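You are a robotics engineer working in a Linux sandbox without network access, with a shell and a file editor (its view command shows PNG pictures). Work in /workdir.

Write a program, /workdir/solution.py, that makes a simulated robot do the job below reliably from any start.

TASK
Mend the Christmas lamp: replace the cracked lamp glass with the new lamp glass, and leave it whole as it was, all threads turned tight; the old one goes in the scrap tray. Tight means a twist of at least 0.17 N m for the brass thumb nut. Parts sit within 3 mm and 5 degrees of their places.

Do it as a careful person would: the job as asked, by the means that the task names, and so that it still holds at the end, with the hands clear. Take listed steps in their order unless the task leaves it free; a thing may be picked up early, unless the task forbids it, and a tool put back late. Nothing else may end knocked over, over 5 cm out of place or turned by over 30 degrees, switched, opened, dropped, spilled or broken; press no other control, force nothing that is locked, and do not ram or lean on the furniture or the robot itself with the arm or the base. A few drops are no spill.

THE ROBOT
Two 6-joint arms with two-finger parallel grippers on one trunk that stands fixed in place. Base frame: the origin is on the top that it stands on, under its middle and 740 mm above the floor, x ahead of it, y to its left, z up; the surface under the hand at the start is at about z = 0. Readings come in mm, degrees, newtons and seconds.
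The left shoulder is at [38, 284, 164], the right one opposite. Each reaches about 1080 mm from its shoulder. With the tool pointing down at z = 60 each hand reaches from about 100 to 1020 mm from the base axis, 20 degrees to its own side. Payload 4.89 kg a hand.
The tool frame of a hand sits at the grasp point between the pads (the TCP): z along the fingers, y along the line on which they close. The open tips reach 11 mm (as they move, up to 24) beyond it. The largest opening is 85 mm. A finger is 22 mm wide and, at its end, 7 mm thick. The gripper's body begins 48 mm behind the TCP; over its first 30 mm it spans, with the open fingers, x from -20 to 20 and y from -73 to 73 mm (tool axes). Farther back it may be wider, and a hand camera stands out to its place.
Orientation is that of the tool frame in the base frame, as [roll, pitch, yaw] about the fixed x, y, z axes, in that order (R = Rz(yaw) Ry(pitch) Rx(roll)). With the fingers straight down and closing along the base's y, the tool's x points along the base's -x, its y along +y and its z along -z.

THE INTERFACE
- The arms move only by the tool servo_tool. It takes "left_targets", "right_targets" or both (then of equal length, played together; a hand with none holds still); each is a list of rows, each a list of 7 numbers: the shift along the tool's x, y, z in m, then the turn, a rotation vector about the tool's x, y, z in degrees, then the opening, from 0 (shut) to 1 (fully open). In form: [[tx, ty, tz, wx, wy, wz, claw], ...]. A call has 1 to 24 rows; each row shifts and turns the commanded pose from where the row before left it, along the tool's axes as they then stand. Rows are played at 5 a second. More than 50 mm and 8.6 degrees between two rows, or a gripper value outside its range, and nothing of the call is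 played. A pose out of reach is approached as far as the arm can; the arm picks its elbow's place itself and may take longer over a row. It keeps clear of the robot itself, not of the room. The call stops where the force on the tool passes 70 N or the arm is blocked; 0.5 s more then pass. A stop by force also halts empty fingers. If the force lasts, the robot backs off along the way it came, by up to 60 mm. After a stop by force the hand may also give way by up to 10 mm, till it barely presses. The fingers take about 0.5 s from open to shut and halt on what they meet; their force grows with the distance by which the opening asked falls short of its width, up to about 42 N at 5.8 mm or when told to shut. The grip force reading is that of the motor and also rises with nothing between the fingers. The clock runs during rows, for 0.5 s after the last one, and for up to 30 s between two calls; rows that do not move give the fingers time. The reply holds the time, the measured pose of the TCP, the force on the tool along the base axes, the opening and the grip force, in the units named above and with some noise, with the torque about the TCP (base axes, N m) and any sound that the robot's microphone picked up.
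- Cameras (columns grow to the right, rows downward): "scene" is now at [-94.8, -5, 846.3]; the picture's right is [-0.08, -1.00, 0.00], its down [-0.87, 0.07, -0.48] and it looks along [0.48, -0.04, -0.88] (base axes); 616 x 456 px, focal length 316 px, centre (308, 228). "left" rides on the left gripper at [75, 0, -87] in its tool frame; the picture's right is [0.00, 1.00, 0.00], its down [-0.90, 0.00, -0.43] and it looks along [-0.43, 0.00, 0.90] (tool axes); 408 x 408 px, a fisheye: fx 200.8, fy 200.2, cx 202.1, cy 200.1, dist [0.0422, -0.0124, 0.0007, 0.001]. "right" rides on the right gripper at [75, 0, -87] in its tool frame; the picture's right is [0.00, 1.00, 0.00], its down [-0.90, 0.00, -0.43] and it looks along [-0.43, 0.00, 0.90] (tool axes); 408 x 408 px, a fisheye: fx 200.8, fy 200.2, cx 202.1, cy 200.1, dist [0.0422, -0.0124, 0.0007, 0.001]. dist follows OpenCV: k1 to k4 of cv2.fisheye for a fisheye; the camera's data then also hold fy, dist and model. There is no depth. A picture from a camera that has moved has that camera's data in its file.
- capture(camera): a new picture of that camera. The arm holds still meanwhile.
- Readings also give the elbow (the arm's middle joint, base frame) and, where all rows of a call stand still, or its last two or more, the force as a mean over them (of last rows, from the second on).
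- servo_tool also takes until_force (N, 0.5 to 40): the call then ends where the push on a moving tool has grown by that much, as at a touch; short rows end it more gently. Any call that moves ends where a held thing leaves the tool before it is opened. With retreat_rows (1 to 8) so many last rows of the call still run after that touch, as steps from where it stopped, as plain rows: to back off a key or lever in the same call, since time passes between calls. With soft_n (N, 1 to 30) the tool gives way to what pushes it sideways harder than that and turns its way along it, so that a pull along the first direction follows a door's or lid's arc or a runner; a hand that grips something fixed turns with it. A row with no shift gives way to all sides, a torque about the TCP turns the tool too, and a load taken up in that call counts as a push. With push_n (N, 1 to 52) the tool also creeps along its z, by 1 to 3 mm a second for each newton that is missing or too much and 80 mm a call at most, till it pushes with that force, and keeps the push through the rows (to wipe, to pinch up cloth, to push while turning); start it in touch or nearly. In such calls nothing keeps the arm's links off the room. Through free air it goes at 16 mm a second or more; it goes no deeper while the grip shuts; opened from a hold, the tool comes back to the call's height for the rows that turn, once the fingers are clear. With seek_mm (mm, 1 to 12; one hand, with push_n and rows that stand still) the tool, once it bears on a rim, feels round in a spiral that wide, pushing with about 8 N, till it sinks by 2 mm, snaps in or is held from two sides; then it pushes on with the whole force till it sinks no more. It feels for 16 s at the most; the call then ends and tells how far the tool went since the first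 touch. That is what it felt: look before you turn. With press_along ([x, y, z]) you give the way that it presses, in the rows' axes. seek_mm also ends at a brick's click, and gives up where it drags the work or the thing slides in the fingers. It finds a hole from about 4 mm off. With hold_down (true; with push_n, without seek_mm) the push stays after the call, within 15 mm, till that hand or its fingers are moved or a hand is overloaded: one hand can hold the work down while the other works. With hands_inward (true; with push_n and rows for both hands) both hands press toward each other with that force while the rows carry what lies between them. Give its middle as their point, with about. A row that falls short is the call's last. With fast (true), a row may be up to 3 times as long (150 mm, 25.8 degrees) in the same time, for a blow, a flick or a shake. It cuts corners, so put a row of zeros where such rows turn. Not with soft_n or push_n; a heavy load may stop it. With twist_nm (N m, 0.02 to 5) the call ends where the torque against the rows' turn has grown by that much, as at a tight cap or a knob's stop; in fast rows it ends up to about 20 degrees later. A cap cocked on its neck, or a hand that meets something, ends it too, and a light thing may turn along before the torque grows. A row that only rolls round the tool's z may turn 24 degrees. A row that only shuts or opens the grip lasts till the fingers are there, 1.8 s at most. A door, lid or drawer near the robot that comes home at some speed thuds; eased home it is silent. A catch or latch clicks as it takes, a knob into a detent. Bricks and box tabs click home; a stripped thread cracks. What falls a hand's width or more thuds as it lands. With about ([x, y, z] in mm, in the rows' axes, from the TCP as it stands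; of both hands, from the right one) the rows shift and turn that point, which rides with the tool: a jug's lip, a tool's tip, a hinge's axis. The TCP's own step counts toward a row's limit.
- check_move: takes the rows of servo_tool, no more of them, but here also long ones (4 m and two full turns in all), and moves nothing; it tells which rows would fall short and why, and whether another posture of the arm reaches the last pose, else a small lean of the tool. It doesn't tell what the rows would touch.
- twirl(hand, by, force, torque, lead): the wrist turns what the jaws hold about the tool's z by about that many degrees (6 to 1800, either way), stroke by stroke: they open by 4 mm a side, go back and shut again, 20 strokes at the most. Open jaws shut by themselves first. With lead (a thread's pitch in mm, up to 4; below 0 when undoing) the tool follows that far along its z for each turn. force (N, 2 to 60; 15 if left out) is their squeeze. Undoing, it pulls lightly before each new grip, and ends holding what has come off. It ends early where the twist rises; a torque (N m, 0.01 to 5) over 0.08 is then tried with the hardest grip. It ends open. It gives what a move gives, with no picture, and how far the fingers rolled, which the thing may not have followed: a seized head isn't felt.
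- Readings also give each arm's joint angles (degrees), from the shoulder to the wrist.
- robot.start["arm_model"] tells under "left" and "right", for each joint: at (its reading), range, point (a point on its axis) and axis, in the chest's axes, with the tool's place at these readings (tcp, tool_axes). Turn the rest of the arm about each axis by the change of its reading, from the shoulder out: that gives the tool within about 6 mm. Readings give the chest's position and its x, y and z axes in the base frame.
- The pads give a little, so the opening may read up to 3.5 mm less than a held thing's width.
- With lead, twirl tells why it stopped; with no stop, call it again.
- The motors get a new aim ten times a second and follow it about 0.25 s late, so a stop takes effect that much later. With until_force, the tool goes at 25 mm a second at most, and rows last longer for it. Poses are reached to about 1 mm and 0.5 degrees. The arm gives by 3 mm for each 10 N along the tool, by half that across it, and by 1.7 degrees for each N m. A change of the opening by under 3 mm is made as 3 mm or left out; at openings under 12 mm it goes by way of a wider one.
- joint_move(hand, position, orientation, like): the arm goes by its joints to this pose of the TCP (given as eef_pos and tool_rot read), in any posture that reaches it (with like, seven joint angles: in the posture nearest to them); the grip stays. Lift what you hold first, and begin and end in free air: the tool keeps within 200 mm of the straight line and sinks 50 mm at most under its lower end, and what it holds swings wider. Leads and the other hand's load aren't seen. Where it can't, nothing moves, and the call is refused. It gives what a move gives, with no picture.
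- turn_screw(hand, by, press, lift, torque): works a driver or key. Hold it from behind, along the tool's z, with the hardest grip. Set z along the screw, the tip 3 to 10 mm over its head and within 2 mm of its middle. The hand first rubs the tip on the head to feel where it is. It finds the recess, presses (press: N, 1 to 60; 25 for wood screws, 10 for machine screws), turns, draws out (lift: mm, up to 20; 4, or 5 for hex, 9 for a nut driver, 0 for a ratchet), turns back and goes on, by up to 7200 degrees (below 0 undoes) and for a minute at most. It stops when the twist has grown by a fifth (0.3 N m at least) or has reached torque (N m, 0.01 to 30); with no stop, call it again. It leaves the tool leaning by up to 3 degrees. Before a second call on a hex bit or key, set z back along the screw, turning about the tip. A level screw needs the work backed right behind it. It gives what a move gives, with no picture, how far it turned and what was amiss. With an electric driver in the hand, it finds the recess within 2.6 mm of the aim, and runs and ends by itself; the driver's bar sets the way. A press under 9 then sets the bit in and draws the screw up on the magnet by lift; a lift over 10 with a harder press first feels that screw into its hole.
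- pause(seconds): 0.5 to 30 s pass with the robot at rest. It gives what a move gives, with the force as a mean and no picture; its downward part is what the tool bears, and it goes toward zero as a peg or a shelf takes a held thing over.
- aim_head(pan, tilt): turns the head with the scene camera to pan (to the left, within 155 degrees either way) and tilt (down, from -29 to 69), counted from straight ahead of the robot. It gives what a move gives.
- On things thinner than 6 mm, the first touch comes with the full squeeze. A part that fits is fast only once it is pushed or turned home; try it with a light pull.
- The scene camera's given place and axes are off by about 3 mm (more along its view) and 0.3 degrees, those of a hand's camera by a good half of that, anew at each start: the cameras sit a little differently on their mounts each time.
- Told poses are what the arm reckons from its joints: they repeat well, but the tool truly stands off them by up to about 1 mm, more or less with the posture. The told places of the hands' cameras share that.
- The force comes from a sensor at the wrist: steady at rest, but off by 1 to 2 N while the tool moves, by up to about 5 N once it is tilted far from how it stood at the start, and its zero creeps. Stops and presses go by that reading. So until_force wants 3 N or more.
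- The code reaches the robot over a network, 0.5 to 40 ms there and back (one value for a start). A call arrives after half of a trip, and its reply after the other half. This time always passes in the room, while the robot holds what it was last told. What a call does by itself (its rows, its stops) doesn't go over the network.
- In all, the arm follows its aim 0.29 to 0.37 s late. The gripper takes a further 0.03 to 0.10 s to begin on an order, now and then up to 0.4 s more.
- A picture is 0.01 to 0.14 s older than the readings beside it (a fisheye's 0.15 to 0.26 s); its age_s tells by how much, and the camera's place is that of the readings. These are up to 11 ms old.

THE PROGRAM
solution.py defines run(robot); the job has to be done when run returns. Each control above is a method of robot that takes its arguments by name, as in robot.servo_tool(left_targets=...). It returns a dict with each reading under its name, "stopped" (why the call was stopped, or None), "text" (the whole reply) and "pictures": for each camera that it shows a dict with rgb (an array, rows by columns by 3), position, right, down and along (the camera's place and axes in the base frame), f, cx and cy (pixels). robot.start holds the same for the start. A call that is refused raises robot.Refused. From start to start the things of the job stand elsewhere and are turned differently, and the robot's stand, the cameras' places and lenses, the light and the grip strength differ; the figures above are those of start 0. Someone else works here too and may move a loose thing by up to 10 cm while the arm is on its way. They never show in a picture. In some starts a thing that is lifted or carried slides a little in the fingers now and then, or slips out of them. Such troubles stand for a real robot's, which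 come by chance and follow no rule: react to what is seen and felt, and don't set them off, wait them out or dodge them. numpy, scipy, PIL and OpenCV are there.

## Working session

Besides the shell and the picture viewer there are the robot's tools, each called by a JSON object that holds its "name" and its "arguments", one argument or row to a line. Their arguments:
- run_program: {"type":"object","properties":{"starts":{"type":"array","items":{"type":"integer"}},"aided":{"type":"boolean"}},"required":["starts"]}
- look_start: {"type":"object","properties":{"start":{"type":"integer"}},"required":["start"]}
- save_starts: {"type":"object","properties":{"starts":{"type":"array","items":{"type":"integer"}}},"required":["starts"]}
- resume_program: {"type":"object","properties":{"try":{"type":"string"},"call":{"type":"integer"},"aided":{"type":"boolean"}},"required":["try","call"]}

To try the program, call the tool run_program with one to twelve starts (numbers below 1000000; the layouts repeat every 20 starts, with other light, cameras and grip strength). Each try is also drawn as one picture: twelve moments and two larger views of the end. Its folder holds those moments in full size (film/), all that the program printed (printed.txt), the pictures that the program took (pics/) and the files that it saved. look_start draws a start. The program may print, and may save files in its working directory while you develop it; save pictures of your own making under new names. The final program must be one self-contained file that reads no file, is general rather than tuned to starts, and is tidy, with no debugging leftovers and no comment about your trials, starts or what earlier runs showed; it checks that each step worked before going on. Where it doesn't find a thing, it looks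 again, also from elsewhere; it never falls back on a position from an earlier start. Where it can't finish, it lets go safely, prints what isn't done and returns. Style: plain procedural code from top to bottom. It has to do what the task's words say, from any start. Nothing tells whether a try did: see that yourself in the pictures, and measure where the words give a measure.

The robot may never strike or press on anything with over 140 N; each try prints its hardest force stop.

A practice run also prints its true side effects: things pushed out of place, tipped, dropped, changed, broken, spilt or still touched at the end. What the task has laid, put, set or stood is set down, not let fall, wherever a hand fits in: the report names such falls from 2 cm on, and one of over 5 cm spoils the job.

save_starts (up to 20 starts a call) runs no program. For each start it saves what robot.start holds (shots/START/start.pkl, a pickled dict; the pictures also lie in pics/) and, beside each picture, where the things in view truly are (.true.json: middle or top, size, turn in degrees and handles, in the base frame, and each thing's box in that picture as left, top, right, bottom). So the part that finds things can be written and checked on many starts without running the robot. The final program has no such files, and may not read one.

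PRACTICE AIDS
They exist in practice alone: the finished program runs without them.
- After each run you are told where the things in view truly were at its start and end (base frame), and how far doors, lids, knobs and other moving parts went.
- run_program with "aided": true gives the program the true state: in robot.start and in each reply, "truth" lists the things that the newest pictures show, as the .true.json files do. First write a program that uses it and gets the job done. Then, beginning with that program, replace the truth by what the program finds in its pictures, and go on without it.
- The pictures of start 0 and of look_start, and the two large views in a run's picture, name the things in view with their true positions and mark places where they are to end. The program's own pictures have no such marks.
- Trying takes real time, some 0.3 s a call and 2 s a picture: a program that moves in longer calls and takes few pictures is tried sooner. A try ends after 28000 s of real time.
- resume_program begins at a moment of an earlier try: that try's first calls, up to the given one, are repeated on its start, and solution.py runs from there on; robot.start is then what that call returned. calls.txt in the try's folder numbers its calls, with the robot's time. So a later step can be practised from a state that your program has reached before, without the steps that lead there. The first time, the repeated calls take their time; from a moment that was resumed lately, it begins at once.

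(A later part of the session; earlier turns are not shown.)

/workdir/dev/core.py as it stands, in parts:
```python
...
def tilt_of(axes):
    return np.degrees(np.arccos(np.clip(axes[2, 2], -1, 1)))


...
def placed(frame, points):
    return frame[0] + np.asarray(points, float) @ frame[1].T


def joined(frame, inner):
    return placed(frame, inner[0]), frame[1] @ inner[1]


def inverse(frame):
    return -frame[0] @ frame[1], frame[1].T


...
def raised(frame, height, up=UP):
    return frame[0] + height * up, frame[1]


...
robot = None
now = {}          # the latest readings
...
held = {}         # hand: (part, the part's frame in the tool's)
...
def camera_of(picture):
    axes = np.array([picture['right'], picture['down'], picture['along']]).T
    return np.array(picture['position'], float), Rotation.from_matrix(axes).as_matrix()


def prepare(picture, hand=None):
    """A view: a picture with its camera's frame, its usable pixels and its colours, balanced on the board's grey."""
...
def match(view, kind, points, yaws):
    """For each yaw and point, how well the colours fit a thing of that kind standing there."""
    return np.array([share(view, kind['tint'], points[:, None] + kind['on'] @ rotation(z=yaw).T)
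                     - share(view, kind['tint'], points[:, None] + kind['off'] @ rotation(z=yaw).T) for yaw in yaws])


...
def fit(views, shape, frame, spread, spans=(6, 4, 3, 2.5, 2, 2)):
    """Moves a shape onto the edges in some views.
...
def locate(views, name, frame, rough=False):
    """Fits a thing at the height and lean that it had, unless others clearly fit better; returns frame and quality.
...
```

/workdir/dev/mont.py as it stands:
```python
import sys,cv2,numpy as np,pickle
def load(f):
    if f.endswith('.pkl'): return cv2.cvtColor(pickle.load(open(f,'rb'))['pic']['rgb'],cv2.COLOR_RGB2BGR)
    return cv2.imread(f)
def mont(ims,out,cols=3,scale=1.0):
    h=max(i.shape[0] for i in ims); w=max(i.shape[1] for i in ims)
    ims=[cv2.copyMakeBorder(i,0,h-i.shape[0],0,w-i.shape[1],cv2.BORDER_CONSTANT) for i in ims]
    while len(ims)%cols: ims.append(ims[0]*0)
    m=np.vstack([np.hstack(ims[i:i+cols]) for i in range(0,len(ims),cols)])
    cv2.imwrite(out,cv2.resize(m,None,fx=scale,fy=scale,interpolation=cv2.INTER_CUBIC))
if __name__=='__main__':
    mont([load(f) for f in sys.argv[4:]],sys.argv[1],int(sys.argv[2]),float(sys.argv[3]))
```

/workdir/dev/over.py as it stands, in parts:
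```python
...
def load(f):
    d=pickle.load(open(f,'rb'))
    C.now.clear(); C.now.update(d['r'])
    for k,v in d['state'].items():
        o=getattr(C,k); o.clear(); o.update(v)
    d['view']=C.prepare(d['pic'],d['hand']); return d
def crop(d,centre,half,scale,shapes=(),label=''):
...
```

{"name": "run_program", "arguments": {
  "starts": [1002,1003,1007,1000],
  "aided": true
}}

```text
start 1002: the program ran to its end; ended at 798 s after 492 calls; force stops 0; side effects: none; picture: runs/031_start1002/film.png
truly, at the start (base frame, mm): new lamp glass middle [280.0, 180.0, 52.0], turned 112.0 degrees; lamp roof middle [265.0, 30.0, 135.0], turned -90.0 degrees; brass thumb nut middle [265.0, 80.0, 128.0], turned -90.0 degrees; brass thumb nut middle [265.0, -20.0, 128.0], turned -90.0 degrees; cracked lamp glass middle [265.0, 30.0, 74.0], turned -90.0 degrees; scrap tray top [325.0, -190.0, 13.0], turned -90.0 degrees; lamp leaflet middle [560.0, 30.0, 133.0], turned -90.0 degrees; scrap tray middle [325.0, -190.0, 19.0], turned -90.0 degrees
truly, at the end (base frame, mm): new lamp glass middle [266.0, 30.0, 74.0], turned 88.0 degrees; lamp roof middle [266.0, 31.0, 135.0], turned -91.0 degrees; brass thumb nut middle [266.0, 80.0, 128.0], turned -163.0 degrees; brass thumb nut middle [265.0, -20.0, 128.0], turned -91.0 degrees; cracked lamp glass middle [322.0, -190.0, 56.0], turned -90.0 degrees; scrap tray top [325.0, -190.0, 13.0], turned -90.0 degrees
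The cracked glass slipped out of the fingers; taking it again.
The lamp is mended.

start 1003: the program ran to its end; ended at 669 s after 401 calls; force stops 0; side effects: none; picture: runs/031_start1003/film.png
truly, at the start (base frame, mm): new lamp glass middle [382.0, 254.0, 52.0], turned -34.0 degrees; lamp roof middle [315.0, -20.0, 135.0], turned -90.0 degrees; brass thumb nut middle [315.0, 30.0, 128.0], turned -90.0 degrees; brass thumb nut middle [315.0, -70.0, 128.0], turned -90.0 degrees; cracked lamp glass middle [315.0, -20.0, 74.0], turned -90.0 degrees; scrap tray top [375.0, -240.0, 13.0], turned -90.0 degrees; scrap tray middle [375.0, -240.0, 19.0], turned -90.0 degrees; lamp leaflet middle [610.0, -20.0, 133.0], turned -90.0 degrees; lamp foot middle [315.0, -20.0, 70.0], turned -90.0 degrees; grey project board middle [345.0, -20.0, 5.0], turned -90.0 degrees
truly, at the end (base frame, mm): new lamp glass middle [316.0, -21.0, 74.0], turned -74.0 degrees; lamp roof middle [316.0, -21.0, 135.0], turned -91.0 degrees; brass thumb nut middle [316.0, 29.0, 128.0], turned -62.0 degrees; brass thumb nut middle [315.0, -71.0, 128.0], turned -75.0 degrees; cracked lamp glass middle [379.0, -241.0, 56.0], turned -91.0 degrees; scrap tray top [375.0, -240.0, 13.0], turned -90.0 degrees
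The lamp is mended.

start 1007: the program ran to its end; ended at 664 s after 411 calls; force stops 0; side effects: none; picture: runs/031_start1007/film.png
truly, at the start (base frame, mm): new lamp glass middle [373.0, 250.0, 52.0], turned -56.0 degrees; lamp roof middle [315.0, 30.0, 135.0], turned -90.0 degrees; brass thumb nut middle [315.0, 80.0, 128.0], turned -90.0 degrees; brass thumb nut middle [315.0, -20.0, 128.0], turned -90.0 degrees; cracked lamp glass middle [315.0, 30.0, 74.0], turned -90.0 degrees; scrap tray top [375.0, -190.0, 13.0], turned -90.0 degrees; lamp leaflet middle [613.0, 34.0, 133.0], turned -90.0 degrees; scrap tray middle [375.0, -190.0, 19.0], turned -90.0 degrees; lamp foot middle [315.0, 30.0, 70.0], turned -90.0 degrees; grey project board middle [345.0, 30.0, 5.0], turned -90.0 degrees
truly, at the end (base frame, mm): new lamp glass middle [315.0, 30.0, 74.0], turned -96.0 degrees; lamp roof middle [315.0, 31.0, 135.0], turned -91.0 degrees; brass thumb nut middle [315.0, 80.0, 128.0], turned -132.0 degrees; brass thumb nut middle [314.0, -20.0, 128.0], turned -58.0 degrees; cracked lamp glass middle [377.0, -189.0, 56.0], turned -90.0 degrees; scrap tray top [375.0, -190.0, 13.0], turned -90.0 degrees
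The lamp is mended.

start 1000: the program ran to its end; ended at 676 s after 419 calls; force stops 0; side effects: none; picture: runs/031_start1000/film.png
truly, at the start (base frame, mm): new lamp glass middle [347.0, 238.0, 52.0], turned -175.0 degrees; lamp roof middle [315.0, -20.0, 135.0], turned -90.0 degrees; brass thumb nut middle [315.0, 30.0, 128.0], turned -90.0 degrees; brass thumb nut middle [315.0, -70.0, 128.0], turned -90.0 degrees; cracked lamp glass middle [315.0, -20.0, 74.0], turned -90.0 degrees; scrap tray top [375.0, -240.0, 13.0], turned -90.0 degrees; lamp leaflet middle [610.0, -20.0, 133.0], turned -90.0 degrees; scrap tray middle [375.0, -240.0, 19.0], turned -90.0 degrees; grey project board middle [345.0, -20.0, 5.0], turned -90.0 degrees; lamp foot middle [315.0, -20.0, 70.0], turned -90.0 degrees
truly, at the end (base frame, mm): new lamp glass middle [316.0, -21.0, 74.0], turned 147.0 degrees; lamp roof middle [316.0, -21.0, 135.0], turned -90.0 degrees; brass thumb nut middle [315.0, 29.0, 128.0], turned -66.0 degrees; brass thumb nut middle [316.0, -71.0, 128.0], turned -77.0 degrees; cracked lamp glass middle [378.0, -241.0, 56.0], turned -91.0 degrees; scrap tray top [375.0, -240.0, 13.0], turned -90.0 degrees
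The second nut slipped out of the fingers; taking it again.
The lamp is mended.
```

```bash
cd /workdir && cp dev/core.py solution.py; grep "calibrate mount" runs/031_*/log.txt | cut -c1-200; sed -n '/> transfer new glass/,/> transfer roof/p' runs/031_start1002/log.txt | grep -v "spot \(tray\|cracked\|first\|second\|roof\)\|pic " | cut -c1-190 | head -60
```

```text
runs/031_start1000/log.txt:   19  calibrate mount [ 74.4   2.3 -86.7] lamp [316.  -19.9   9. ] q[] err [1.  0.1 0. ] yaw -0.1 ttilt 0
runs/031_start1000/log.txt:   40  calibrate mount [ 74.   -1.1 -87.6] lamp [315.4 -19.9   9. ] q[] err [0.4 0.1 0. ] yaw -0.2 ttilt 0
runs/031_start1002/log.txt:   19  calibrate mount [ 74.9  -0.1 -88. ] lamp [265.2  30.3   9. ] q[] err [0.2 0.3 0. ] yaw -0.0 ttilt 0
runs/031_start1002/log.txt:   42  calibrate mount [ 74.8  -0.2 -83.5] lamp [265.1  30.    9. ] q[] err [0.1 0.  0. ] yaw -0.0 ttilt 0
runs/031_start1003/log.txt:   19  calibrate mount [ 75.5  -0.5 -89.9] lamp [315.  -19.8   9. ] q[] err [-0.   0.2 -0. ] yaw -0.1 ttilt 0
runs/031_start1003/log.txt:   41  calibrate mount [ 73.3  -1.1 -87.7] lamp [315.1 -20.1   9. ] q[] err [ 0.1 -0.1 -0. ] yaw 0.0 ttilt 0
runs/031_start1007/log.txt:   19  calibrate mount [ 75.2   0.8 -86.8] lamp [314.7  30.    9. ] q[] err [-0.3 -0.  -0. ] yaw -0.0 ttilt 0
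runs/031_start1007/log.txt:   40  calibrate mount [ 73.4   1.6 -86.9] lamp [315.   30.2   9. ] q[] err [-0.   0.2 -0. ] yaw -0.1 ttilt 0
  355  > transfer new glass
  355    > take new glass
  362      spot new glass True [279.8 180.2   9. ] yaw -6.1 tilt 0.0 q[1.0] err [-0.2  0.2 -0.5] yaw 0.0 ttilt 0
  362      grasp_pose [279.8 180.2  90. ] yaw -51 lean 0 [ 0.  0. -1.] room 47
  367      identify new glass [279.7 180.1   9. ] moved [-0.1 -0.1  0. ] tilt 0.0 q 0.86 n3 err [-0.3  0.1 -0.5] yaw 0.0 ttilt 0
  372      lower over 0.3 off [-0.7 -0.1] at [279.  180.   90.3] F [0.0, 0.0, 0.4] T [0.0, 0.01, 0.02]
  375      see_hold 0.86 hold [-0.5 -0.  81.5] tilt 179.9 q[0.85, 0.86, 0.86] err [ 0.1 -0.5 -0.5] yaw 0.0 ttilt 0
  381    spot lamp True [265.2  30.    9. ] yaw 90.1 tilt 0.0 q[0.95] err [ 0.2 -0.   0. ] yaw 0.1 ttilt 0
  388    see_hold 0.07 hold [-0.4 -0.  81.5] tilt 179.9 q[0.89, 0.88, 0.89] err [ 0.3 -0.1 -0.2] yaw 0.0 ttilt 0
  398    lower over -0.3 off [ 0.6 -0.1] at [265.7  30.3 112.2] F [-0.5, -0.2, 0.9] T [-0.05, -0.09, 0.02]
  401    locate new glass [265.3  30.4  31. ] moved [0.  0.4 0. ] yaw -0.2 tilt 0.0 q[0.87, 0.88, 0.91] err [-0.7  0.4 -0.5] yaw 0.0 ttilt 0
  401    sits new glass True
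  401  > transfer roof
```

```bash
cd /workdir && cat > /tmp/st.py <<'E'
import glob,re,collections
cnt=collections.defaultdict(list)
for f in sorted(glob.glob('runs/0[23]*_start*/log.txt')):
    name=None; n=0; ins=False; hand=None; overs=[]
    for l in open(f):
        m=re.search(r'> transfer (.*)',l)
        if m: name=m.group(1).strip()
        if '> put_on_lamp' in l: ins=True; n=0; hand=l.split()[-1]; overs=[]
        elif ins and ' lower over' in l: n+=1; overs.append(float(l.split('over')[1].split()[0]))
        elif ins and ('sits ' in l or '> screw_tight' in l or '> put_aside' in l or '! put_on' in l):
            ins=False; cnt[name.split()[-1],hand].append(n if '> put_aside' not in l else -n-100)
            if n>3: print(f.split('/')[1],name,hand,overs)
for k,v in cnt.items(): print(k,sorted(collections.Counter(v).items()))
E
python3 /tmp/st.py | cut -c1-220
```

```text
('roof', 'right') [(1, 1)]
('nut', 'right') [(1, 1)]
```

```bash
cd /workdir && cat > /tmp/st.py <<'E'
import glob,re,collections
cnt=collections.defaultdict(list)
for f in sorted(glob.glob('runs/0[23]*_start*/log.txt')):
    name=None; ins=False; hand=None; overs=[]; prev=''
    for l in open(f):
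        m=re.search(r'> transfer (.*)',l)
        if m: name=m.group(1).strip(); ins=False
        m=re.search(r'pic \d+ (\w+)',l)
        if m: hand=m.group(1)
        if '> take' in l or 'grasp_pose' in l: ins=False
        if re.match(r' *\d+ {4}spot lamp True',l): ins=True; overs=[]
        elif ins and ' lower over' in l: overs.append(float(l.split('over')[1].split()[0]))
        elif ins and ('sits ' in l or '> screw_tight' in l or '> put_aside' in l):
            ins=False; n=len(overs); cnt[name.split()[-1],hand].append(n if '> put_aside' not in l else -n-100)
            if n>2: print(f.split('/')[1],name,hand,overs)
for k,v in cnt.items(): print(k,sorted(collections.Counter(v).items()))
E
python3 /tmp/st.py | cut -c1-220; grep -n capture runs/030_start1002/calls.txt | sed -n 28,40p; cat runs/030_start1002/pics/241_left.json | head -c 900
```

```text
021_start30 roof right [4.9, 16.3, 16.3, 0.3]
021_start32 second nut left [5.3, 5.3, 4.6, 5.3, 5.2, 5.5, 5.2, 1.3]
021_start35 second nut right [3.9, 5.3, 1.1]
026_start39 roof left [4.3, 4.4, 1.0]
026_start41 roof right [5.4, 2.2, 5.6, 6.4, 6.0, 14.4, 2.3, 16.2, 1.2]
026_start45 first nut left [3.8, 5.1, 5.2, 1.3]
028_start49 roof right [5.6, 5.1, 1.1]
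028_start52 second nut right [2.9, 3.8, -0.3]
031_start1002 roof right [5.1, 4.8, 14.8, 0.3]
031_start1007 first nut right [3.1, 4.3, 0.6]
('glass', 'right') [(1, 1)]
('glass', 'left') [(1, 29)]
('roof', 'right') [(1, 16), (2, 3), (3, 1), (4, 2), (9, 1)]
('nut', 'right') [(-100, 4), (1, 32), (2, 1), (3, 3)]
('nut', 'left') [(-100, 3), (1, 15), (2, 4), (4, 1), (8, 1)]
('roof', 'left') [(1, 5), (3, 1)]
171:171 321.1 s capture
178:178 330.1 s capture
182:182 337.2 s capture
187:187 342.9 s capture
196:196 352.6 s capture
201:201 358.7 s capture
205:205 365.4 s capture
214:214 374.5 s capture
223:223 383.8 s capture
234:234 394.9 s capture
241:241 401.6 s capture
248:248 409.0 s capture
259:259 420.0 s capture
{"position": [246.9, 101.6, 222.6], "right": [0.9663, 0.2573, -0.0029], "down": [0.2339, -0.8733, 0.4272], "along": [0.1074, -0.4135, -0.9041], "f": 200.8, "cx": 202.1, "cy": 200.1, "fy": 200.2, "dist": [0.0422, -0.0124, 0.0007, 0.001], "model": "fisheye", "age_s": 0.254}
```

```bash
cd /workdir && paste <(ls runs/030_start1002/pics/*.png | tail -n +4 | xargs -n1 basename) <(grep capture runs/030_start1002/calls.txt) | sed -n 29,50p; cat > solution.py <<'E'
import numpy as np, pickle
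def run(robot):
    s=robot.start
    print({k:s[k] for k in ('left_eef_pos','left_tool_rot','left_opening','left_force')})
    r=robot.capture(camera='left')
    for t in r['truth']:
        if t['name'] in ('new lamp glass','lamp foot'): print(t)
    pickle.dump({'pic':dict(r['pictures']['left']),'truth':r['truth'],'r':{k:v for k,v in r.items() if k not in('pictures','truth')}},open('a.pkl','wb'))
    for k in range(3):
        r=robot.servo_tool(left_targets=[[0,0,0.0012,0,0,0,0.6]]*24,until_force=4)
        print(r['stopped'],r['left_eef_pos'],r['left_force'],r['left_wrist_torque'])
        if r['stopped']: break
    r=robot.capture(camera='left')
    for t in r['truth']:
        if t['name'] in ('new lamp glass','lamp foot'): print(t)
E
```

```text
212_right.png	178 330.1 s capture
217_left.png	182 337.2 s capture
222_left.png	187 342.9 s capture
231_left.png	196 352.6 s capture
237_left.png	201 358.7 s capture
241_left.png	205 365.4 s capture
251_left.png	214 374.5 s capture
260_left.png	223 383.8 s capture
272_left.png	234 394.9 s capture
279_left.png	241 401.6 s capture
286_left.png	248 409.0 s capture
298_left.png	259 420.0 s capture
307_left.png	268 429.1 s capture
314_left.png	275 436.9 s capture
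326_left.png	286 448.0 s capture
337_left.png	297 458.8 s capture
349_left.png	308 469.6 s capture
356_left.png	315 477.0 s capture
365_left.png	324 486.4 s capture
377_left.png	335 497.3 s capture
387_left.png	345 508.4 s capture
393_right.png	350 518.7 s capture
```

{"name": "resume_program", "arguments": {
  "try": "030_start1002",
  "call": 210,
  "aided": true
}}

```text
start 1002: the program ran to its end; ended at 373 s after 3 calls; force stops 0; side effects: xl glass is still touched; picture: runs/032_start1002/film.png
truly, at the start (base frame, mm): new lamp glass middle [280.0, 180.0, 52.0], turned 112.0 degrees; lamp roof middle [265.0, 30.0, 135.0], turned -90.0 degrees; brass thumb nut middle [265.0, 80.0, 128.0], turned -90.0 degrees; brass thumb nut middle [265.0, -20.0, 128.0], turned -90.0 degrees; cracked lamp glass middle [265.0, 30.0, 74.0], turned -90.0 degrees; scrap tray top [325.0, -190.0, 13.0], turned -90.0 degrees; lamp leaflet middle [560.0, 30.0, 133.0], turned -90.0 degrees; scrap tray middle [325.0, -190.0, 19.0], turned -90.0 degrees
truly, at the end (base frame, mm): new lamp glass middle [265.0, 30.0, 74.0], turned 90.0 degrees; lamp roof middle [380.0, -29.0, 29.0], turned 57.0 degrees; brass thumb nut middle [399.0, 70.0, 17.0], turned -75.0 degrees; brass thumb nut middle [400.0, 131.0, 17.0], turned -32.0 degrees; cracked lamp glass middle [328.0, -190.0, 56.0], turned -90.0 degrees; scrap tray top [325.0, -190.0, 13.0], turned -90.0 degrees; lamp foot middle [265.0, 30.0, 70.0], turned -90.0 degrees; grey project board middle [295.0, 30.0, 5.0], turned -90.0 degrees; scrap tray middle [325.0, -190.0, 19.0], turned -90.0 degrees; lamp leaflet middle [560.0, 30.0, 133.0], turned -90.0 degrees
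{'left_eef_pos': [265.7, 31.6, 127.8], 'left_tool_rot': [-179.5, 1.8, 104.9], 'left_opening': 54.0, 'left_force': [-0.2, -0.1, -0.5]}
{'name': 'new lamp glass', 'centre': [266.0, 30.0, 83.0], 'size': [56.0, 56.0, 85.0], 'yaw': 90.0, 'tilt': 2, 'foot_top_z': [39.0, 126.0]}
{'name': 'lamp foot', 'centre': [265.0, 30.0, 70.0], 'size': [148.0, 98.0, 122.0], 'yaw': -90.0, 'tilt': 0, 'foot_top_z': [9.0, 131.0]}
stopped in row 10 (left hand): the force on the tool changed by as much as was asked; the commanded pose now lies on the row's line, as far along as the tool got [265.1, 31.3, 119.4] [-0.5, -0.2, 0.7] [0.05, -0.07, 0.02]
{'name': 'new lamp glass', 'centre': [265.0, 30.0, 74.0], 'size': [56.0, 56.0, 85.0], 'yaw': 90.0, 'tilt': 2, 'foot_top_z': [31.0, 118.0]}
{'name': 'lamp foot', 'centre': [265.0, 30.0, 70.0], 'size': [148.0, 98.0, 122.0], 'yaw': -90.0, 'tilt': 0, 'foot_top_z': [9.0, 131.0]}
```

```bash
cd /workdir && sed -n 203,236p runs/030_start1002/calls.txt | tr '\n' ';'; cp dev/core.py solution.py
```

```text
203 364.4 s servo_tool;204 365.4 s servo_tool;205 365.4 s capture;206 366.4 s servo_tool;207 367.3 s servo_tool;208 368.2 s servo_tool;209 369.1 s servo_tool;210 370.1 s servo_tool;211 372.6 s servo_tool;212 373.6 s servo_tool;213 374.5 s servo_tool;214 374.5 s capture;215 375.5 s servo_tool;216 376.4 s servo_tool;217 377.4 s servo_tool;218 378.3 s servo_tool;219 379.2 s servo_tool;220 381.9 s servo_tool;221 382.8 s servo_tool;222 383.8 s servo_tool;223 383.8 s capture;224 384.8 s servo_tool;225 385.7 s servo_tool;226 386.7 s servo_tool;227 387.6 s servo_tool;228 388.5 s servo_tool;229 389.4 s servo_tool;230 390.4 s servo_tool;231 393.0 s servo_tool;232 393.9 s servo_tool;233 394.8 s servo_tool;234 394.9 s capture;235 395.9 s servo_tool;236 396.8 s servo_tool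;
```

```bash
cd /workdir && ls runs/031_start1002/*.pkl | xargs -n1 basename | sed -n 30,48p | tr '\n' ' '; cat > dev/t16.py <<'E'
import sys,json; sys.path.insert(0,'dev')
from over import *
from scipy.spatial.transform import Rotation
f=[f for f in sorted(glob.glob('runs/031_start1002/*put_on_lamp_see_hold.pkl'))][0]
d0=load(f); print(d0['hand'],C.held)
hold0=C.held['left'][1]
a=pickle.load(open('runs/032_start1002/a.pkl','rb'))
nominal=C.joined(C.inverse((np.array(a['r']['left_eef_pos']),Rotation.from_euler('xyz',a['r']['left_tool_rot'],degrees=True).as_matrix())),C.camera_of(a['pic']))
ims=[]
for n in (231,241,251,260,307,377):
    pic=json.load(open('runs/030_start1002/pics/%d_left.json'%n)); pic['rgb']=cv2.imread('runs/030_start1002/pics/%d_left.png'%n)[...,::-1].copy()
    tool=C.joined(C.camera_of(pic),C.inverse(nominal))
    C.now.update(left_eef_pos=tool[0],left_tool_rot=Rotation.from_matrix(tool[1]).as_euler('xyz',degrees=True),left_opening=54)
    v=C.prepare(pic,'left'); out=[]; shapes=[]
    for s in (0,4,8,12):
        g=C.joined(tool,C.raised(hold0,s))
        fr,q=C.locate([v],'new glass',g); h=C.joined(C.inverse(tool),fr)
        fr2,q2,_=C.fit([v],C.GLASS,g,[5,5,3,3,3,5]); h2=C.joined(C.inverse(tool),fr2)
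        out.append('%s t%.1f q%.2f | free %s t%.1f q%.2f'%(h[0].round(1),180-C.tilt_of(h[1]),q,h2[0].round(1),180-C.tilt_of(h2[1]),q2))
        if s in(0,8): shapes.append((C.GLASS,fr,(0,255,0) if s else (255,255,0)))
    print(n,tool[0],*out,sep='\n    ')
    ims.append(crop(dict(view=v,pic=pic),C.placed(tool,[0,0,30]),80,3.2,shapes,str(n)))
cv2.imwrite('/tmp/m.png',np.vstack([np.hstack(ims[:3]),np.hstack(ims[3:])]))
E
python3 dev/t16.py
```

```text
029_put_in_tray_find.pkl 030_set_down_see_hold.pkl 031_put_in_tray_find.pkl 032_take_find.pkl 033_take_grip_part.pkl 034_grip_part_see_hold.pkl 035_put_on_lamp_find.pkl 036_put_on_lamp_see_hold.pkl 037_transfer_put_on_lamp.pkl 038_take_find.pkl 039_take_grip_part.pkl 040_grip_part_see_hold.pkl 041_put_on_lamp_find.pkl 042_put_on_lamp_see_hold.pkl 043_put_on_lamp_see_hold.pkl 044_put_on_lamp_see_hold.pkl 045_put_on_lamp_see_hold.pkl 046_transfer_put_on_lamp.pkl 047_take_find.pkl left {'left': ('new glass', (array([-0.48, -0.02, 81.5 ]), array([[-0.71,  0.71, -0.  ],
       [ 0.71,  0.71, -0.  ],
       [-0.  , -0.  , -1.  ]])))}Traceback (most recent call last):
  File "/workdir/dev/t16.py", line 8, in <module>
    nominal=C.joined(C.inverse((np.array(a['r']['left_eef_pos']),Rotation.from_euler('xyz',a['r']['left_tool_rot'],degrees=True).as_matrix())),C.camera_of(a['pic']))
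                                         ~~~~~~^^^^^^^^^^^^^^^^
KeyError: 'left_eef_pos'
```

View /tmp/m.png

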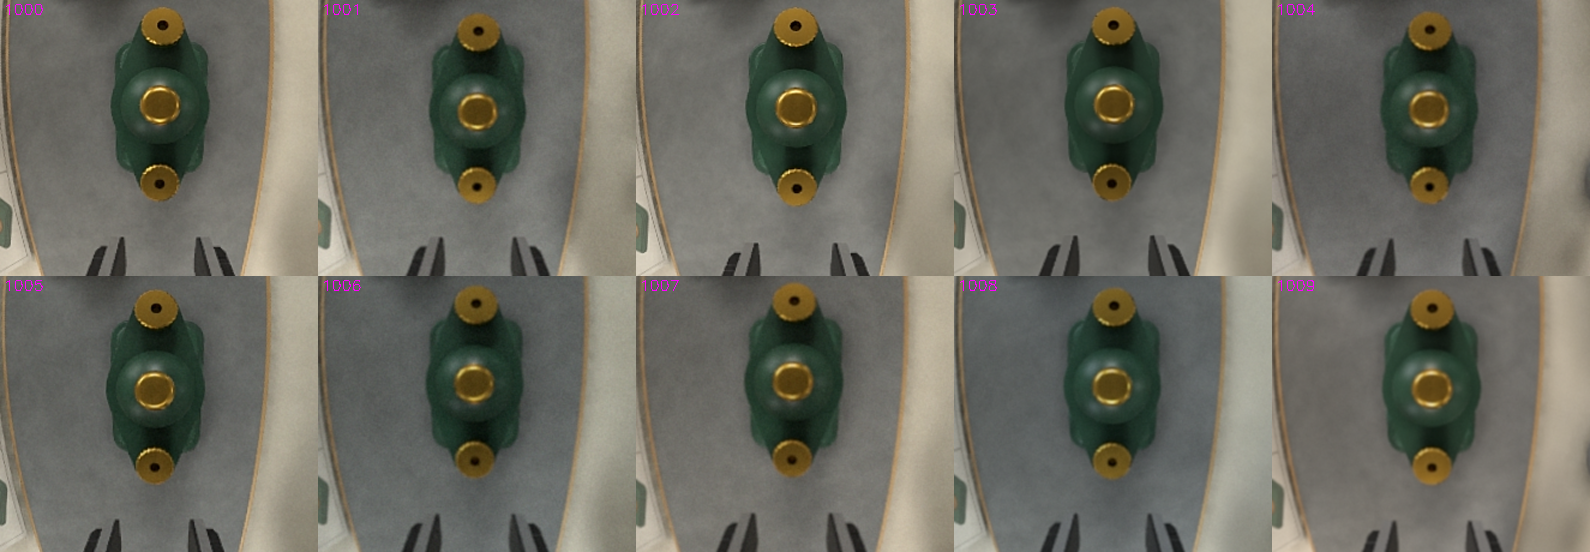

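```bash
cd /workdir && cmp dev/core.py solution.py && cmp dev/core.py dev/core_v8.py && echo same && wc -l solution.py && cat dev/t16.py && ls runs | tail -15
```

```text
same
1198 solution.py
import sys,json; sys.path.insert(0,'dev')
from over import *
from scipy.spatial.transform import Rotation
f=[f for f in sorted(glob.glob('runs/031_start1002/*put_on_lamp_see_hold.pkl'))][0]
d0=load(f); print(d0['hand'],C.held)
hold0=C.held['left'][1]
a=pickle.load(open('runs/032_start1002/a.pkl','rb'))
nominal=C.joined(C.inverse((np.array(a['r']['left_eef_pos']),Rotation.from_euler('xyz',a['r']['left_tool_rot'],degrees=True).as_matrix())),C.camera_of(a['pic']))
ims=[]
for n in (231,241,251,260,307,377):
    pic=json.load(open('runs/030_start1002/pics/%d_left.json'%n)); pic['rgb']=cv2.imread('runs/030_start1002/pics/%d_left.png'%n)[...,::-1].copy()
    tool=C.joined(C.camera_of(pic),C.inverse(nominal))
    C.now.update(left_eef_pos=tool[0],left_tool_rot=Rotation.from_matrix(tool[1]).as_euler('xyz',degrees=True),left_opening=54)
    v=C.prepare(pic,'left'); out=[]; shapes=[]
    for s in (0,4,8,12):
        g=C.joined(tool,C.raised(hold0,s))
        fr,q=C.locate([v],'new glass',g); h=C.joined(C.inverse(tool),fr)
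        fr2,q2,_=C.fit([v],C.GLASS,g,[5,5,3,3,3,5]); h2=C.joined(C.inverse(tool),fr2)
        out.append('%s t%.1f q%.2f | free %s t%.1f q%.2f'%(h[0].round(1),180-C.tilt_of(h[1]),q,h2[0].round(1),180-C.tilt_of(h2[1]),q2))
        if s in(0,8): shapes.append((C.GLASS,fr,(0,255,0) if s else (255,255,0)))
    print(n,tool[0],*out,sep='\n    ')
    ims.append(crop(dict(view=v,pic=pic),C.placed(tool,[0,0,30]),80,3.2,shapes,str(n)))
cv2.imwrite('/tmp/m.png',np.vstack([np.hstack(ims[:3]),np.hstack(ims[3:])]))
030_start1000
030_start1001
030_start1002
030_start1003
030_start1004
030_start1005
030_start1006
030_start1007
030_start1008
030_start1009
031_start1000
031_start1002
031_start1003
031_start1007
032_start1002
```

```bash
cd /workdir && sed -n 1,420p solution.py
```

```text
"""Mends the Christmas lamp: nuts and roof off, cracked glass into the tray, new glass in, roof and nuts back on.

Lengths are in mm and angles in degrees. A frame is a pair (origin, axes) in the robot's base frame;
a thing's origin is the middle of its underside, and the lamp's x axis runs through its two posts.
"""
import cv2
import numpy as np
from scipy.ndimage import map_coordinates
from scipy.spatial.transform import Rotation


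# ---------------------------------------------------------------- geometry

UP = np.array([0.0, 0.0, 1.0])
FINGERS_DOWN = np.diag([-1.0, 1.0, -1.0])
RAYS = np.array([(np.cos(a), np.sin(a)) for a in np.radians(np.arange(0, 360, 7.5))])
FACES = np.vstack([np.c_[RAYS, np.zeros(len(RAYS))], UP, -UP])


def rotation(x=0.0, y=0.0, z=0.0):
    return Rotation.from_rotvec([x, y, z], degrees=True).as_matrix()


def turn_of(axes):
    return Rotation.from_matrix(axes).as_rotvec(degrees=True)


def yaw_of(axes):
    return np.degrees(np.arctan2(-axes[0, 1], axes[1, 1]))


def tilt_of(axes):
    return np.degrees(np.arccos(np.clip(axes[2, 2], -1, 1)))


def angle_between(axes, other):
    return np.linalg.norm(turn_of(axes.T @ other))


def wrapped(angle, period=360):
    return (angle + period / 2) % period - period / 2


def placed(frame, points):
    return frame[0] + np.asarray(points, float) @ frame[1].T


def joined(frame, inner):
    return placed(frame, inner[0]), frame[1] @ inner[1]


def inverse(frame):
    return -frame[0] @ frame[1], frame[1].T


def nudged(frame, change):
    return joined(frame, (change[:3], rotation(*change[3:6])))


def moved(frame, change):
    return frame[0] + change[:3], rotation(*change[3:6]) @ frame[1]


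def raised(frame, height, up=UP):
    return frame[0] + height * up, frame[1]


def apart(a, b):
    return np.linalg.norm((a[0] - b[0])[:2])


def square(reach, step):
    ticks = np.arange(-(reach // step), reach // step + 1) * step
    return np.array([(x, y, 0) for x in ticks for y in ticks], float)


def solid(discs, low, high, edges=''):
    """An upright prism over the hull of some discs (x, y, radius); edges names those that show well in pictures."""
    discs = np.array(discs, float)
    reach = discs[:, :2] @ RAYS.T + discs[:, 2:]
    outer = discs[reach.argmax(0)]
    corners = (outer[:, :2] + outer[:, 2:] * RAYS)[[*range(len(RAYS)), 0]]
    along = np.r_[0, np.cumsum(np.linalg.norm(np.diff(corners, axis=0), axis=1))]
    steps = np.linspace(0, along[-1], int(np.clip(along[-1] / 2.5, 16, 90)), endpoint=False)
    rim = np.c_[np.interp(steps, along, corners[:, 0]), np.interp(steps, along, corners[:, 1])]
    outward = (np.roll(rim, -1, 0) - np.roll(rim, 1, 0))[:, ::-1] * [1, -1]
    outward /= np.linalg.norm(outward, axis=1, keepdims=True)
    return dict(reach=reach.max(0), rim=rim, outward=outward, low=low, high=high, edges=edges)


def rod(x, radius, low, high, edges=''):
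    return solid([(x, 0, radius)], low, high, edges)


def slab(length, width, corner, low, high, edges=''):
    discs = [(i * (length / 2 - corner), j * (width / 2 - corner), corner) for i in (-1, 1) for j in (-1, 1)]
    return solid(discs, low, high, edges)


def shifted(shape, x, z):
    return [dict(s, reach=s['reach'] + x * RAYS[:, 0], rim=s['rim'] + [x, 0], low=s['low'] + z, high=s['high'] + z)
            for s in shape]


def band(s, offset, heights, count):
    """Points round a solid, so far outside its rim."""
    pick = np.linspace(0, len(s['rim']), count, endpoint=False).astype(int)
    return np.vstack([np.c_[s['rim'][pick] + offset * s['outward'][pick], np.full(count, z)] for z in heights])


def hull_of(shape):
    return np.vstack([band(s, 0, [s['low'], s['high']], 16) for s in shape])


def foot_of(points):
    """The place on which a body, given by points, rests: under its middle, at the height of its lowest point."""
    return np.array([*(points.min(0) + points.max(0))[:2] / 2, points[:, 2].min()])


def lying(shape, tip):
    """The frame of a shape that rests on the origin, tipped about its x axis."""
    return -foot_of(hull_of(shape) @ rotation(x=tip).T), rotation(x=tip)


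def outside(s, points):
    """How far points lie outside a solid, seen from above."""
    return (points[..., :2] @ RAYS.T - s['reach']).max(-1)


# ---------------------------------------------------------------- the things and their measures

BOARD_TOP = 9.0
POSTS = (-50, 50)
TIGHT = 0.26          # N m; well over the 0.17 asked, for the wrist's reading is noisy

NUT = [rod(0, 12.4, 5.8, 14.3, 'top side foot'), rod(0, 8.7, 0, 5.8, 'foot'), rod(0, 2.75, 0, 15, 'ring')]
ROOF = [solid([(-49.4, 0, 16), (0, 0, 32.7), (49.4, 0, 16)], 2, 4.8, 'top foot'), rod(0, 22, 0, 15),
        rod(0, 10.5, 24, 37.4, 'top')]
GLASS = [rod(0, 28, 0, 85, 'ring top side foot'), rod(0, 24.5, 0, 85, 'ring')]
FOOT = [slab(146.4, 97.2, 20, 2, 10.5, 'top foot'), slab(134, 84, 12, 10, 22),
        rod(0, 23.5, 22, 27, 'top foot'), rod(0, 14, 27, 69)]
FOOT += [s for x in POSTS for s in (rod(x, 3, 22, 104), rod(x, 7.5, 104, 107, 'ring'), rod(x, 3, 107, 122, 'top'))]
TRAY = [slab(130, 130, 10, 0, 20, 'ring')]
BOARD = [slab(660, 320, 2, -9, 0, 'ring')]

# tint, on, off: the colour that marks a kind of thing, and points that should and should not show it.
# step, period: the spacing of the places where it is looked for; the turn after which it looks the same (0: round).
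# tips: the angles about its x axis at which it can rest.
KINDS = {
    'nut': dict(shape=NUT, tint='brass', on=band(NUT[0], -4, [13], 12), off=band(NUT[0], 9, [9], 12),
                step=4, period=0, tips=(0, 180, 90, -90)),
    'roof': dict(shape=ROOF, tint='green', on=band(ROOF[0], -6, [5], 24), off=band(ROOF[0], 8, [3], 24),
                 step=7, period=180, tips=(0, 126, -126)),
    'glass': dict(shape=GLASS, tint='red', on=band(GLASS[0], -2, [10, 45, 85], 10),
                  off=band(GLASS[0], 12, [-15, 100], 10), step=7, period=0, tips=(0, 90)),
    'lamp': dict(shape=FOOT, tint='green', on=band(FOOT[0], -10, [15], 24), off=band(FOOT[0], 11, [8], 24),
                 step=9, period=180, tips=(0,)),
    'tray': dict(shape=TRAY, tint='edge', on=band(TRAY[0], -3, [18], 32), off=band(TRAY[0], 16, [10], 32),
                 step=6, period=90, tips=(0,)),
    'board': dict(shape=BOARD, tint='grey', on=band(BOARD[0], -22, [0], 30), off=band(BOARD[0], 14, [0], 30),
                  step=14, period=180, tips=(0,)),
}
# grasp, core: the height over a part's underside of the TCP, and of the point that is pinched when it is taken aslant.
# slant: how far from its axis the fingers can come at it.
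# width, wide, tight: the opening on it, round it, and asked to hold it.
KINDS['nut'].update(grasp=28, core=9.5, slant=180, width=24.5, wide=38, tight=17)
KINDS['roof'].update(grasp=46, core=33, slant=100, width=22, wide=50, tight=14)
KINDS['glass'].update(grasp=81, core=42.5, slant=180, width=56, wide=85, tight=51)
# aside: where, from the lamp, it is best laid aside. gap: how far over its seat it is lined up.
# slide: how far it may slide in the fingers on its way there. thread: its turns, of 1 mm each.
# flip: the turn, end over end, after which it is the same. topple: the tilt beyond which it must not be let go.
KINDS['nut'].update(aside=(130, 90), gap=8, slide=1, thread=6, flip=360, topple=180)
KINDS['roof'].update(aside=(130, -45), gap=19, slide=8, thread=0, flip=360, topple=180)
KINDS['glass'].update(aside=(60, 220), gap=12, slide=8, thread=0, flip=180, topple=22)
# The parts' places on the lamp: along its x, and over its underside.
SEATS = {'first nut': (POSTS[0], 112), 'second nut': (POSTS[1], 112), 'roof': (0, 107),
         'cracked glass': (0, 22), 'new glass': (0, 22)}
# Shifts and turns, from its seat, with which a part is offered to it.
TRIES = [(0, 0, 0)] + [(*(radius * RAYS[k]), turn * (-1) ** n)
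                       for radius, turn, step in ((0.8, 0.3, 8), (1.5, 0.4, 6), (2.3, 0.5, 6))
                       for n, k in enumerate(range(0, 48, step))]
LEANS = (-20, 60)     # how far a hand near the board can lean: with its camera down, and up
LOST = 'left the tool'    # in the reason for a stop, when a held thing has slipped out
SIDE = {'right': 1, 'left': -1}
OTHER = {'right': 'left', 'left': 'right'}

robot = None
now = {}          # the latest readings
claw = {}         # hand: the opening asked of it
mount = {}        # hand: its camera's frame in the tool's
where = {}        # thing: its frame when last seen or set down
fitted = set()    # the parts that are on the lamp
held = {}         # hand: (part, the part's frame in the tool's)


class Unfinished(Exception):
    """A step cannot be done."""


class Dropped(Exception):
    """The part has left the fingers."""


def kind_of(name):
    return KINDS[name.split()[-1]]


def seat_of(name):
    x, z = SEATS[name]
    return joined(where['lamp'], (np.array([x, 0.0, z]), np.eye(3)))


def shape_of(name, edged=()):
    """A thing's solids. The lamp's take in the parts on it, which have some play and so give no edges unless named."""
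    shape = list(kind_of(name)['shape'])
    for part in sorted(fitted) if name == 'lamp' else ():
        solids = shifted(kind_of(part)['shape'], *SEATS[part])
        shape += solids if part in edged else [dict(s, edges='') for s in solids]
    return shape


def body_of(name, frame):
    return placed(frame, hull_of(shape_of(name)))


def behind(points):
    """How far points lie behind the board's far edge, where the leaflet stands, leaning back."""
    return placed(inverse(where['board']), points)[..., 1] * np.sign(where['board'][1][0, 1]) - 160


def off_board(points):
    return outside(BOARD[0], placed(inverse(where['board']), points))


def above_ground(name, frame):
    """A thing's frame, raised if it would reach into the board or the table."""
    body = body_of(name, frame)
    return raised(frame, max((BOARD_TOP * (off_board(body) < -4) - body[:, 2]).max(), 0))


def standing(but=()):
    """The things that stand about by themselves."""
    in_hand = [name for name, _ in held.values()]
    return [name for name in where if name not in ('board', *fitted, *in_hand, *but)]


# ---------------------------------------------------------------- pictures

def project(view, points, shift=np.zeros(6)):
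    eye, axes = nudged(view['frame'], shift)
    x, y, z = np.moveaxis((points - eye) @ axes, -1, 0)
    if view.get('model') == 'fisheye':
        off = np.maximum(np.hypot(x, y), 1e-9)
        angle = np.arctan2(off, z)
        scale = angle * np.polyval([*view['dist'][::-1], 1], angle ** 2) / off
    else:
        scale = 1 / np.maximum(z, 1)
    return np.stack([view['cx'] + view['f'] * scale * x, view['cy'] + view.get('fy', view['f']) * scale * y], -1) - 0.5


def sample(image, pixels):
    return map_coordinates(image, pixels.reshape(-1, 2).T[::-1], order=1).reshape(pixels.shape[:-1])


def masked(view, bodies):
    """The view without what some convex bodies, each given by points, cover."""
    clear = view['clear'].copy()
    for points in bodies:
        cv2.fillConvexPoly(clear, cv2.convexHull(np.round(project(view, points)).astype(np.int32)), 0)
    return dict(view, clear=clear)


def bodies_of(shape, frame):
    return [placed(frame, band(s, 1.5, [s['low'], s['high']], 16)) for s in shape]


def tip_length(opening):
    return np.interp(opening, [0, 40, 60, 85], [25, 23, 20, 12])


def gripper_boxes(opening):
    """The corners of the fingers, their links and the palm, in the tool's frame."""
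    half, tip = opening / 2, tip_length(opening)
    boxes = ((12, half, half + 9, -15, tip), (10, half + 5, half + 18, -20, tip - 12),
             (15, half + 2, half + 35, -50, -22), (22, 0, 45, -80, -48))
    return np.array([[(i * x, side * y, z) for i in (-1, 1) for y in (inner, outer) for z in (back, front)]
                     for x, inner, outer, back, front in boxes for side in (-1, 1)])


def camera_of(picture):
    axes = np.array([picture['right'], picture['down'], picture['along']]).T
    return np.array(picture['position'], float), Rotation.from_matrix(axes).as_matrix()


def prepare(picture, hand=None):
    """A view: a picture with its camera's frame, its usable pixels and its colours, balanced on the board's grey."""
    rgb = cv2.GaussianBlur(picture['rgb'].astype(np.float32), (0, 0), 0.6)
    view = dict(picture, frame=camera_of(picture), clear=np.ones(rgb.shape[:2], np.float32))
    if hand:
        rows, columns = np.indices(rgb.shape[:2])
        view['clear'][np.hypot(columns - view['cx'], rows - view['cy']) > 212] = 0
        view['frame'] = joined(tool_of(hand), mount[hand])
        view = masked(view, placed(tool_of(hand), gripper_boxes(now[hand + '_opening'])))
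    board = where.get('board', (np.array([330, 0, BOARD_TOP]), rotation(z=90)))
    ground = project(view, placed(board, square(300, 15) * [1, 0.45, 0]))
    colours = np.stack([sample(rgb[..., k], ground) for k in range(3)], 1)[sample(view['clear'], ground) > 0.9]
    greys = colours[np.ptp(colours, axis=1) < 0.3 * colours.max(1)]
    r, g, b = np.moveaxis(rgb / (np.median(greys, axis=0) if len(greys) > 20 else rgb.mean()), -1, 0)
    light, warm, yellow = (r + g + b) / 3, (r - g) / (r + g + 0.15), (g - b) / (g + b + 0.15)
    coloured = 12 * np.hypot(warm, yellow)
    brass = np.minimum(yellow - 0.17, warm + 0.03) / 0.12
    gleam = (cv2.morphologyEx(light, cv2.MORPH_TOPHAT, np.ones((25, 25))) - 0.4) / 0.2
    tints = dict(green=(np.minimum(yellow, 0.08) - warm - 0.05) / 0.05,
                 red=(warm - 0.1 - 0.5 * np.maximum(yellow, 0)) / 0.1,
                 brass=np.clip(gleam, brass, cv2.dilate(brass, np.ones((13, 13)))),
                 grey=(1.4 - light) / 0.2 - coloured,
                 edge=cv2.morphologyEx(light, cv2.MORPH_GRADIENT, np.ones((3, 3))) / 0.25 - 0.2 - coloured)
    view.update({name: np.clip(tint, 0, 1) for name, tint in tints.items()})
    view['layers'] = 0.7 * light, 1.2 * (r - g), 1.2 * (g - b)
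    return view


def share(view, tint, points):
    """How much of a tint each set of points shows; hidden points count against it once they are many."""
    pixels = project(view, points)
    clear = sample(view['clear'], pixels)
    return (sample(view[tint], pixels) * clear).sum(-1) / np.maximum(clear.sum(-1), 0.6 * clear.shape[-1])


def match(view, kind, points, yaws):
    """For each yaw and point, how well the colours fit a thing of that kind standing there."""
    return np.array([share(view, kind['tint'], points[:, None] + kind['on'] @ rotation(z=yaw).T)
                     - share(view, kind['tint'], points[:, None] + kind['off'] @ rotation(z=yaw).T) for yaw in yaws])


def scan(view, kind, points, tip=0):
    """The frames, near some of the points, at which the colours fit a kind of thing so tipped; the best comes first."""
    rest = lying(kind['shape'], tip) if tip else (np.zeros(3), np.eye(3))
    if tip % 180:
        body = placed(rest, hull_of(kind['shape']))
        kind = dict(kind, off=band(solid(body * [1, 1, 0], 0, 0), 12, [body[:, 2].mean()], 24), period=180)
    kind = dict(kind, on=placed(rest, kind['on']))
    yaws = np.arange(0, kind['period'] or 1, 10)
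    scores = match(view, kind, points, yaws)
    best, found = scores.max(0), []
    while len(found) < 5 and best.max(initial=0) > 0.35:
        k = best.argmax()
        best[np.linalg.norm(points - points[k], axis=1) < 5 * kind['step']] = 0
        near = points[k] + square(kind['step'], kind['step'] / 4)
        turns = yaws[scores[:, k].argmax()] + np.arange(-6, 7, 2 if kind['period'] else 99)
        fine = match(view, kind, near, turns)
        weight = np.exp((fine - fine.max()) / 0.02)
        weight /= weight.sum()
        found.append((fine.max(), (weight.sum(0) @ near, rotation(z=weight.sum(1) @ turns))))
    return [joined(frame, rest) for score, frame in sorted(found, key=lambda f: -f[0]) if score > 0.55]


def hidden(s, points, eye):
    """Which points a solid hides from an eye."""
    way = (np.r_[s['reach'] - 0.4, s['high'], -s['low']] - points @ FACES.T) / ((eye - points) @ FACES.T + 1e-9)
    inward = (eye - points) @ FACES.T + 1e-9 < 0
    return np.where(inward, way, 0.002).max(1) < np.where(inward, 1, way).min(1)


def contour(shape, eye):
    """The points of a shape's edges that an eye sees, with their tangents."""
    points, tangents = [], []
    for s in shape:
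        rim, flat = s['rim'], np.zeros(len(s['rim']))
        facing = ((eye[:2] - rim) * s['outward']).sum(1)
        for edge, z, over in (('top', s['high'], eye[2] - s['high']), ('foot', s['low'], s['low'] - eye[2])):
            ring = 'ring' in s['edges'] and over > 0.3 * np.linalg.norm(eye)
            keep = ring | (edge in s['edges']) & ((facing > 0) != (over > 0))
            points.append(np.c_[rim, flat + z][keep])
            tangents.append(np.c_[-s['outward'][:, 1], s['outward'][:, 0], flat][keep])
        heights = np.arange(s['low'] + 1.5, s['high'] - 1, 2.5)
        for k in np.nonzero(facing * np.roll(facing, 1) < 0)[0] if 'side' in s['edges'] else ():
            graze = rim[k] + facing[k] / (facing[k] - facing[k - 1]) * (rim[k - 1] - rim[k])
            points.append(np.c_[np.tile(graze, (len(heights), 1)), heights])
            tangents.append(np.tile(np.sign(facing[k]) * UP, (len(heights), 1)))
    points, tangents = np.vstack(points), np.vstack(tangents)
    seen = ~np.any([hidden(s, points, eye) for s in shape], axis=0)
    return points[seen], tangents[seen]


def find_edges(view, shape, frame, shift, span):
    """Looks across a shape's edges, within span pixels: their points, normals, the pixels found and their weights."""
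    points, tangents = contour(shape, placed(inverse(frame), nudged(view['frame'], shift)[0]))
    pixels = project(view, placed(frame, points), shift)
    clear = sample(view['clear'], pixels) > 0.9
    points, tangents, pixels = points[clear], tangents[clear], pixels[clear]
    way = project(view, placed(frame, points + 0.1 * tangents), shift) - pixels
    normals = way[:, ::-1] * [-1, 1] / np.linalg.norm(way, axis=1, keepdims=True)
    steps = np.arange(-span - 1.25, span + 1.26, 0.25)
    profile = np.array([sample(layer, pixels[:, None] + steps[:, None] * normals[:, None]) for layer in view['layers']])
    slope = np.linalg.norm(profile[..., 8:] - profile[..., :-8], axis=0)
    steps, inner = steps[5:-5], slope[:, 1:-1]
    peaks = inner * (inner >= slope[:, :-2]) * (inner > slope[:, 2:])
    best = (peaks * np.exp(-0.5 * (steps / span) ** 2)).argmax(1)
    weights = np.clip((peaks[np.arange(len(points)), best] - 0.03) / 0.12, 0, 1)
    return points, normals, pixels + steps[best, None] * normals, weights


def edge_misses(views, found, frame, change):
    return np.concatenate([((project(view, placed(moved(frame, change), points), change[6:]) - pixels) * normals).sum(1)
                           for view, (points, normals, pixels, _) in zip(views, found)])


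def fit(views, shape, frame, spread, spans=(6, 4, 3, 2.5, 2, 2)):
    """Moves a shape onto the edges in some views.

    spread says how far it may well shift and turn along the base's axes and, after these six, the camera along its own.
    Returns the frame, the share of its edges found in the poorest view, and the camera's shift."""
    spread = np.r_[spread, np.zeros(12 - len(spread))]
    free, change = np.nonzero(spread)[0], np.zeros(12)
    for span in spans:
        found = [find_edges(view, shape, moved(frame, change), change[6:], span) for view in views]
        weights = np.concatenate([f[3] for f in found])
        if min(len(f[3]) for f in found) < 12:
            return frame, 0.0, change[6:]
```

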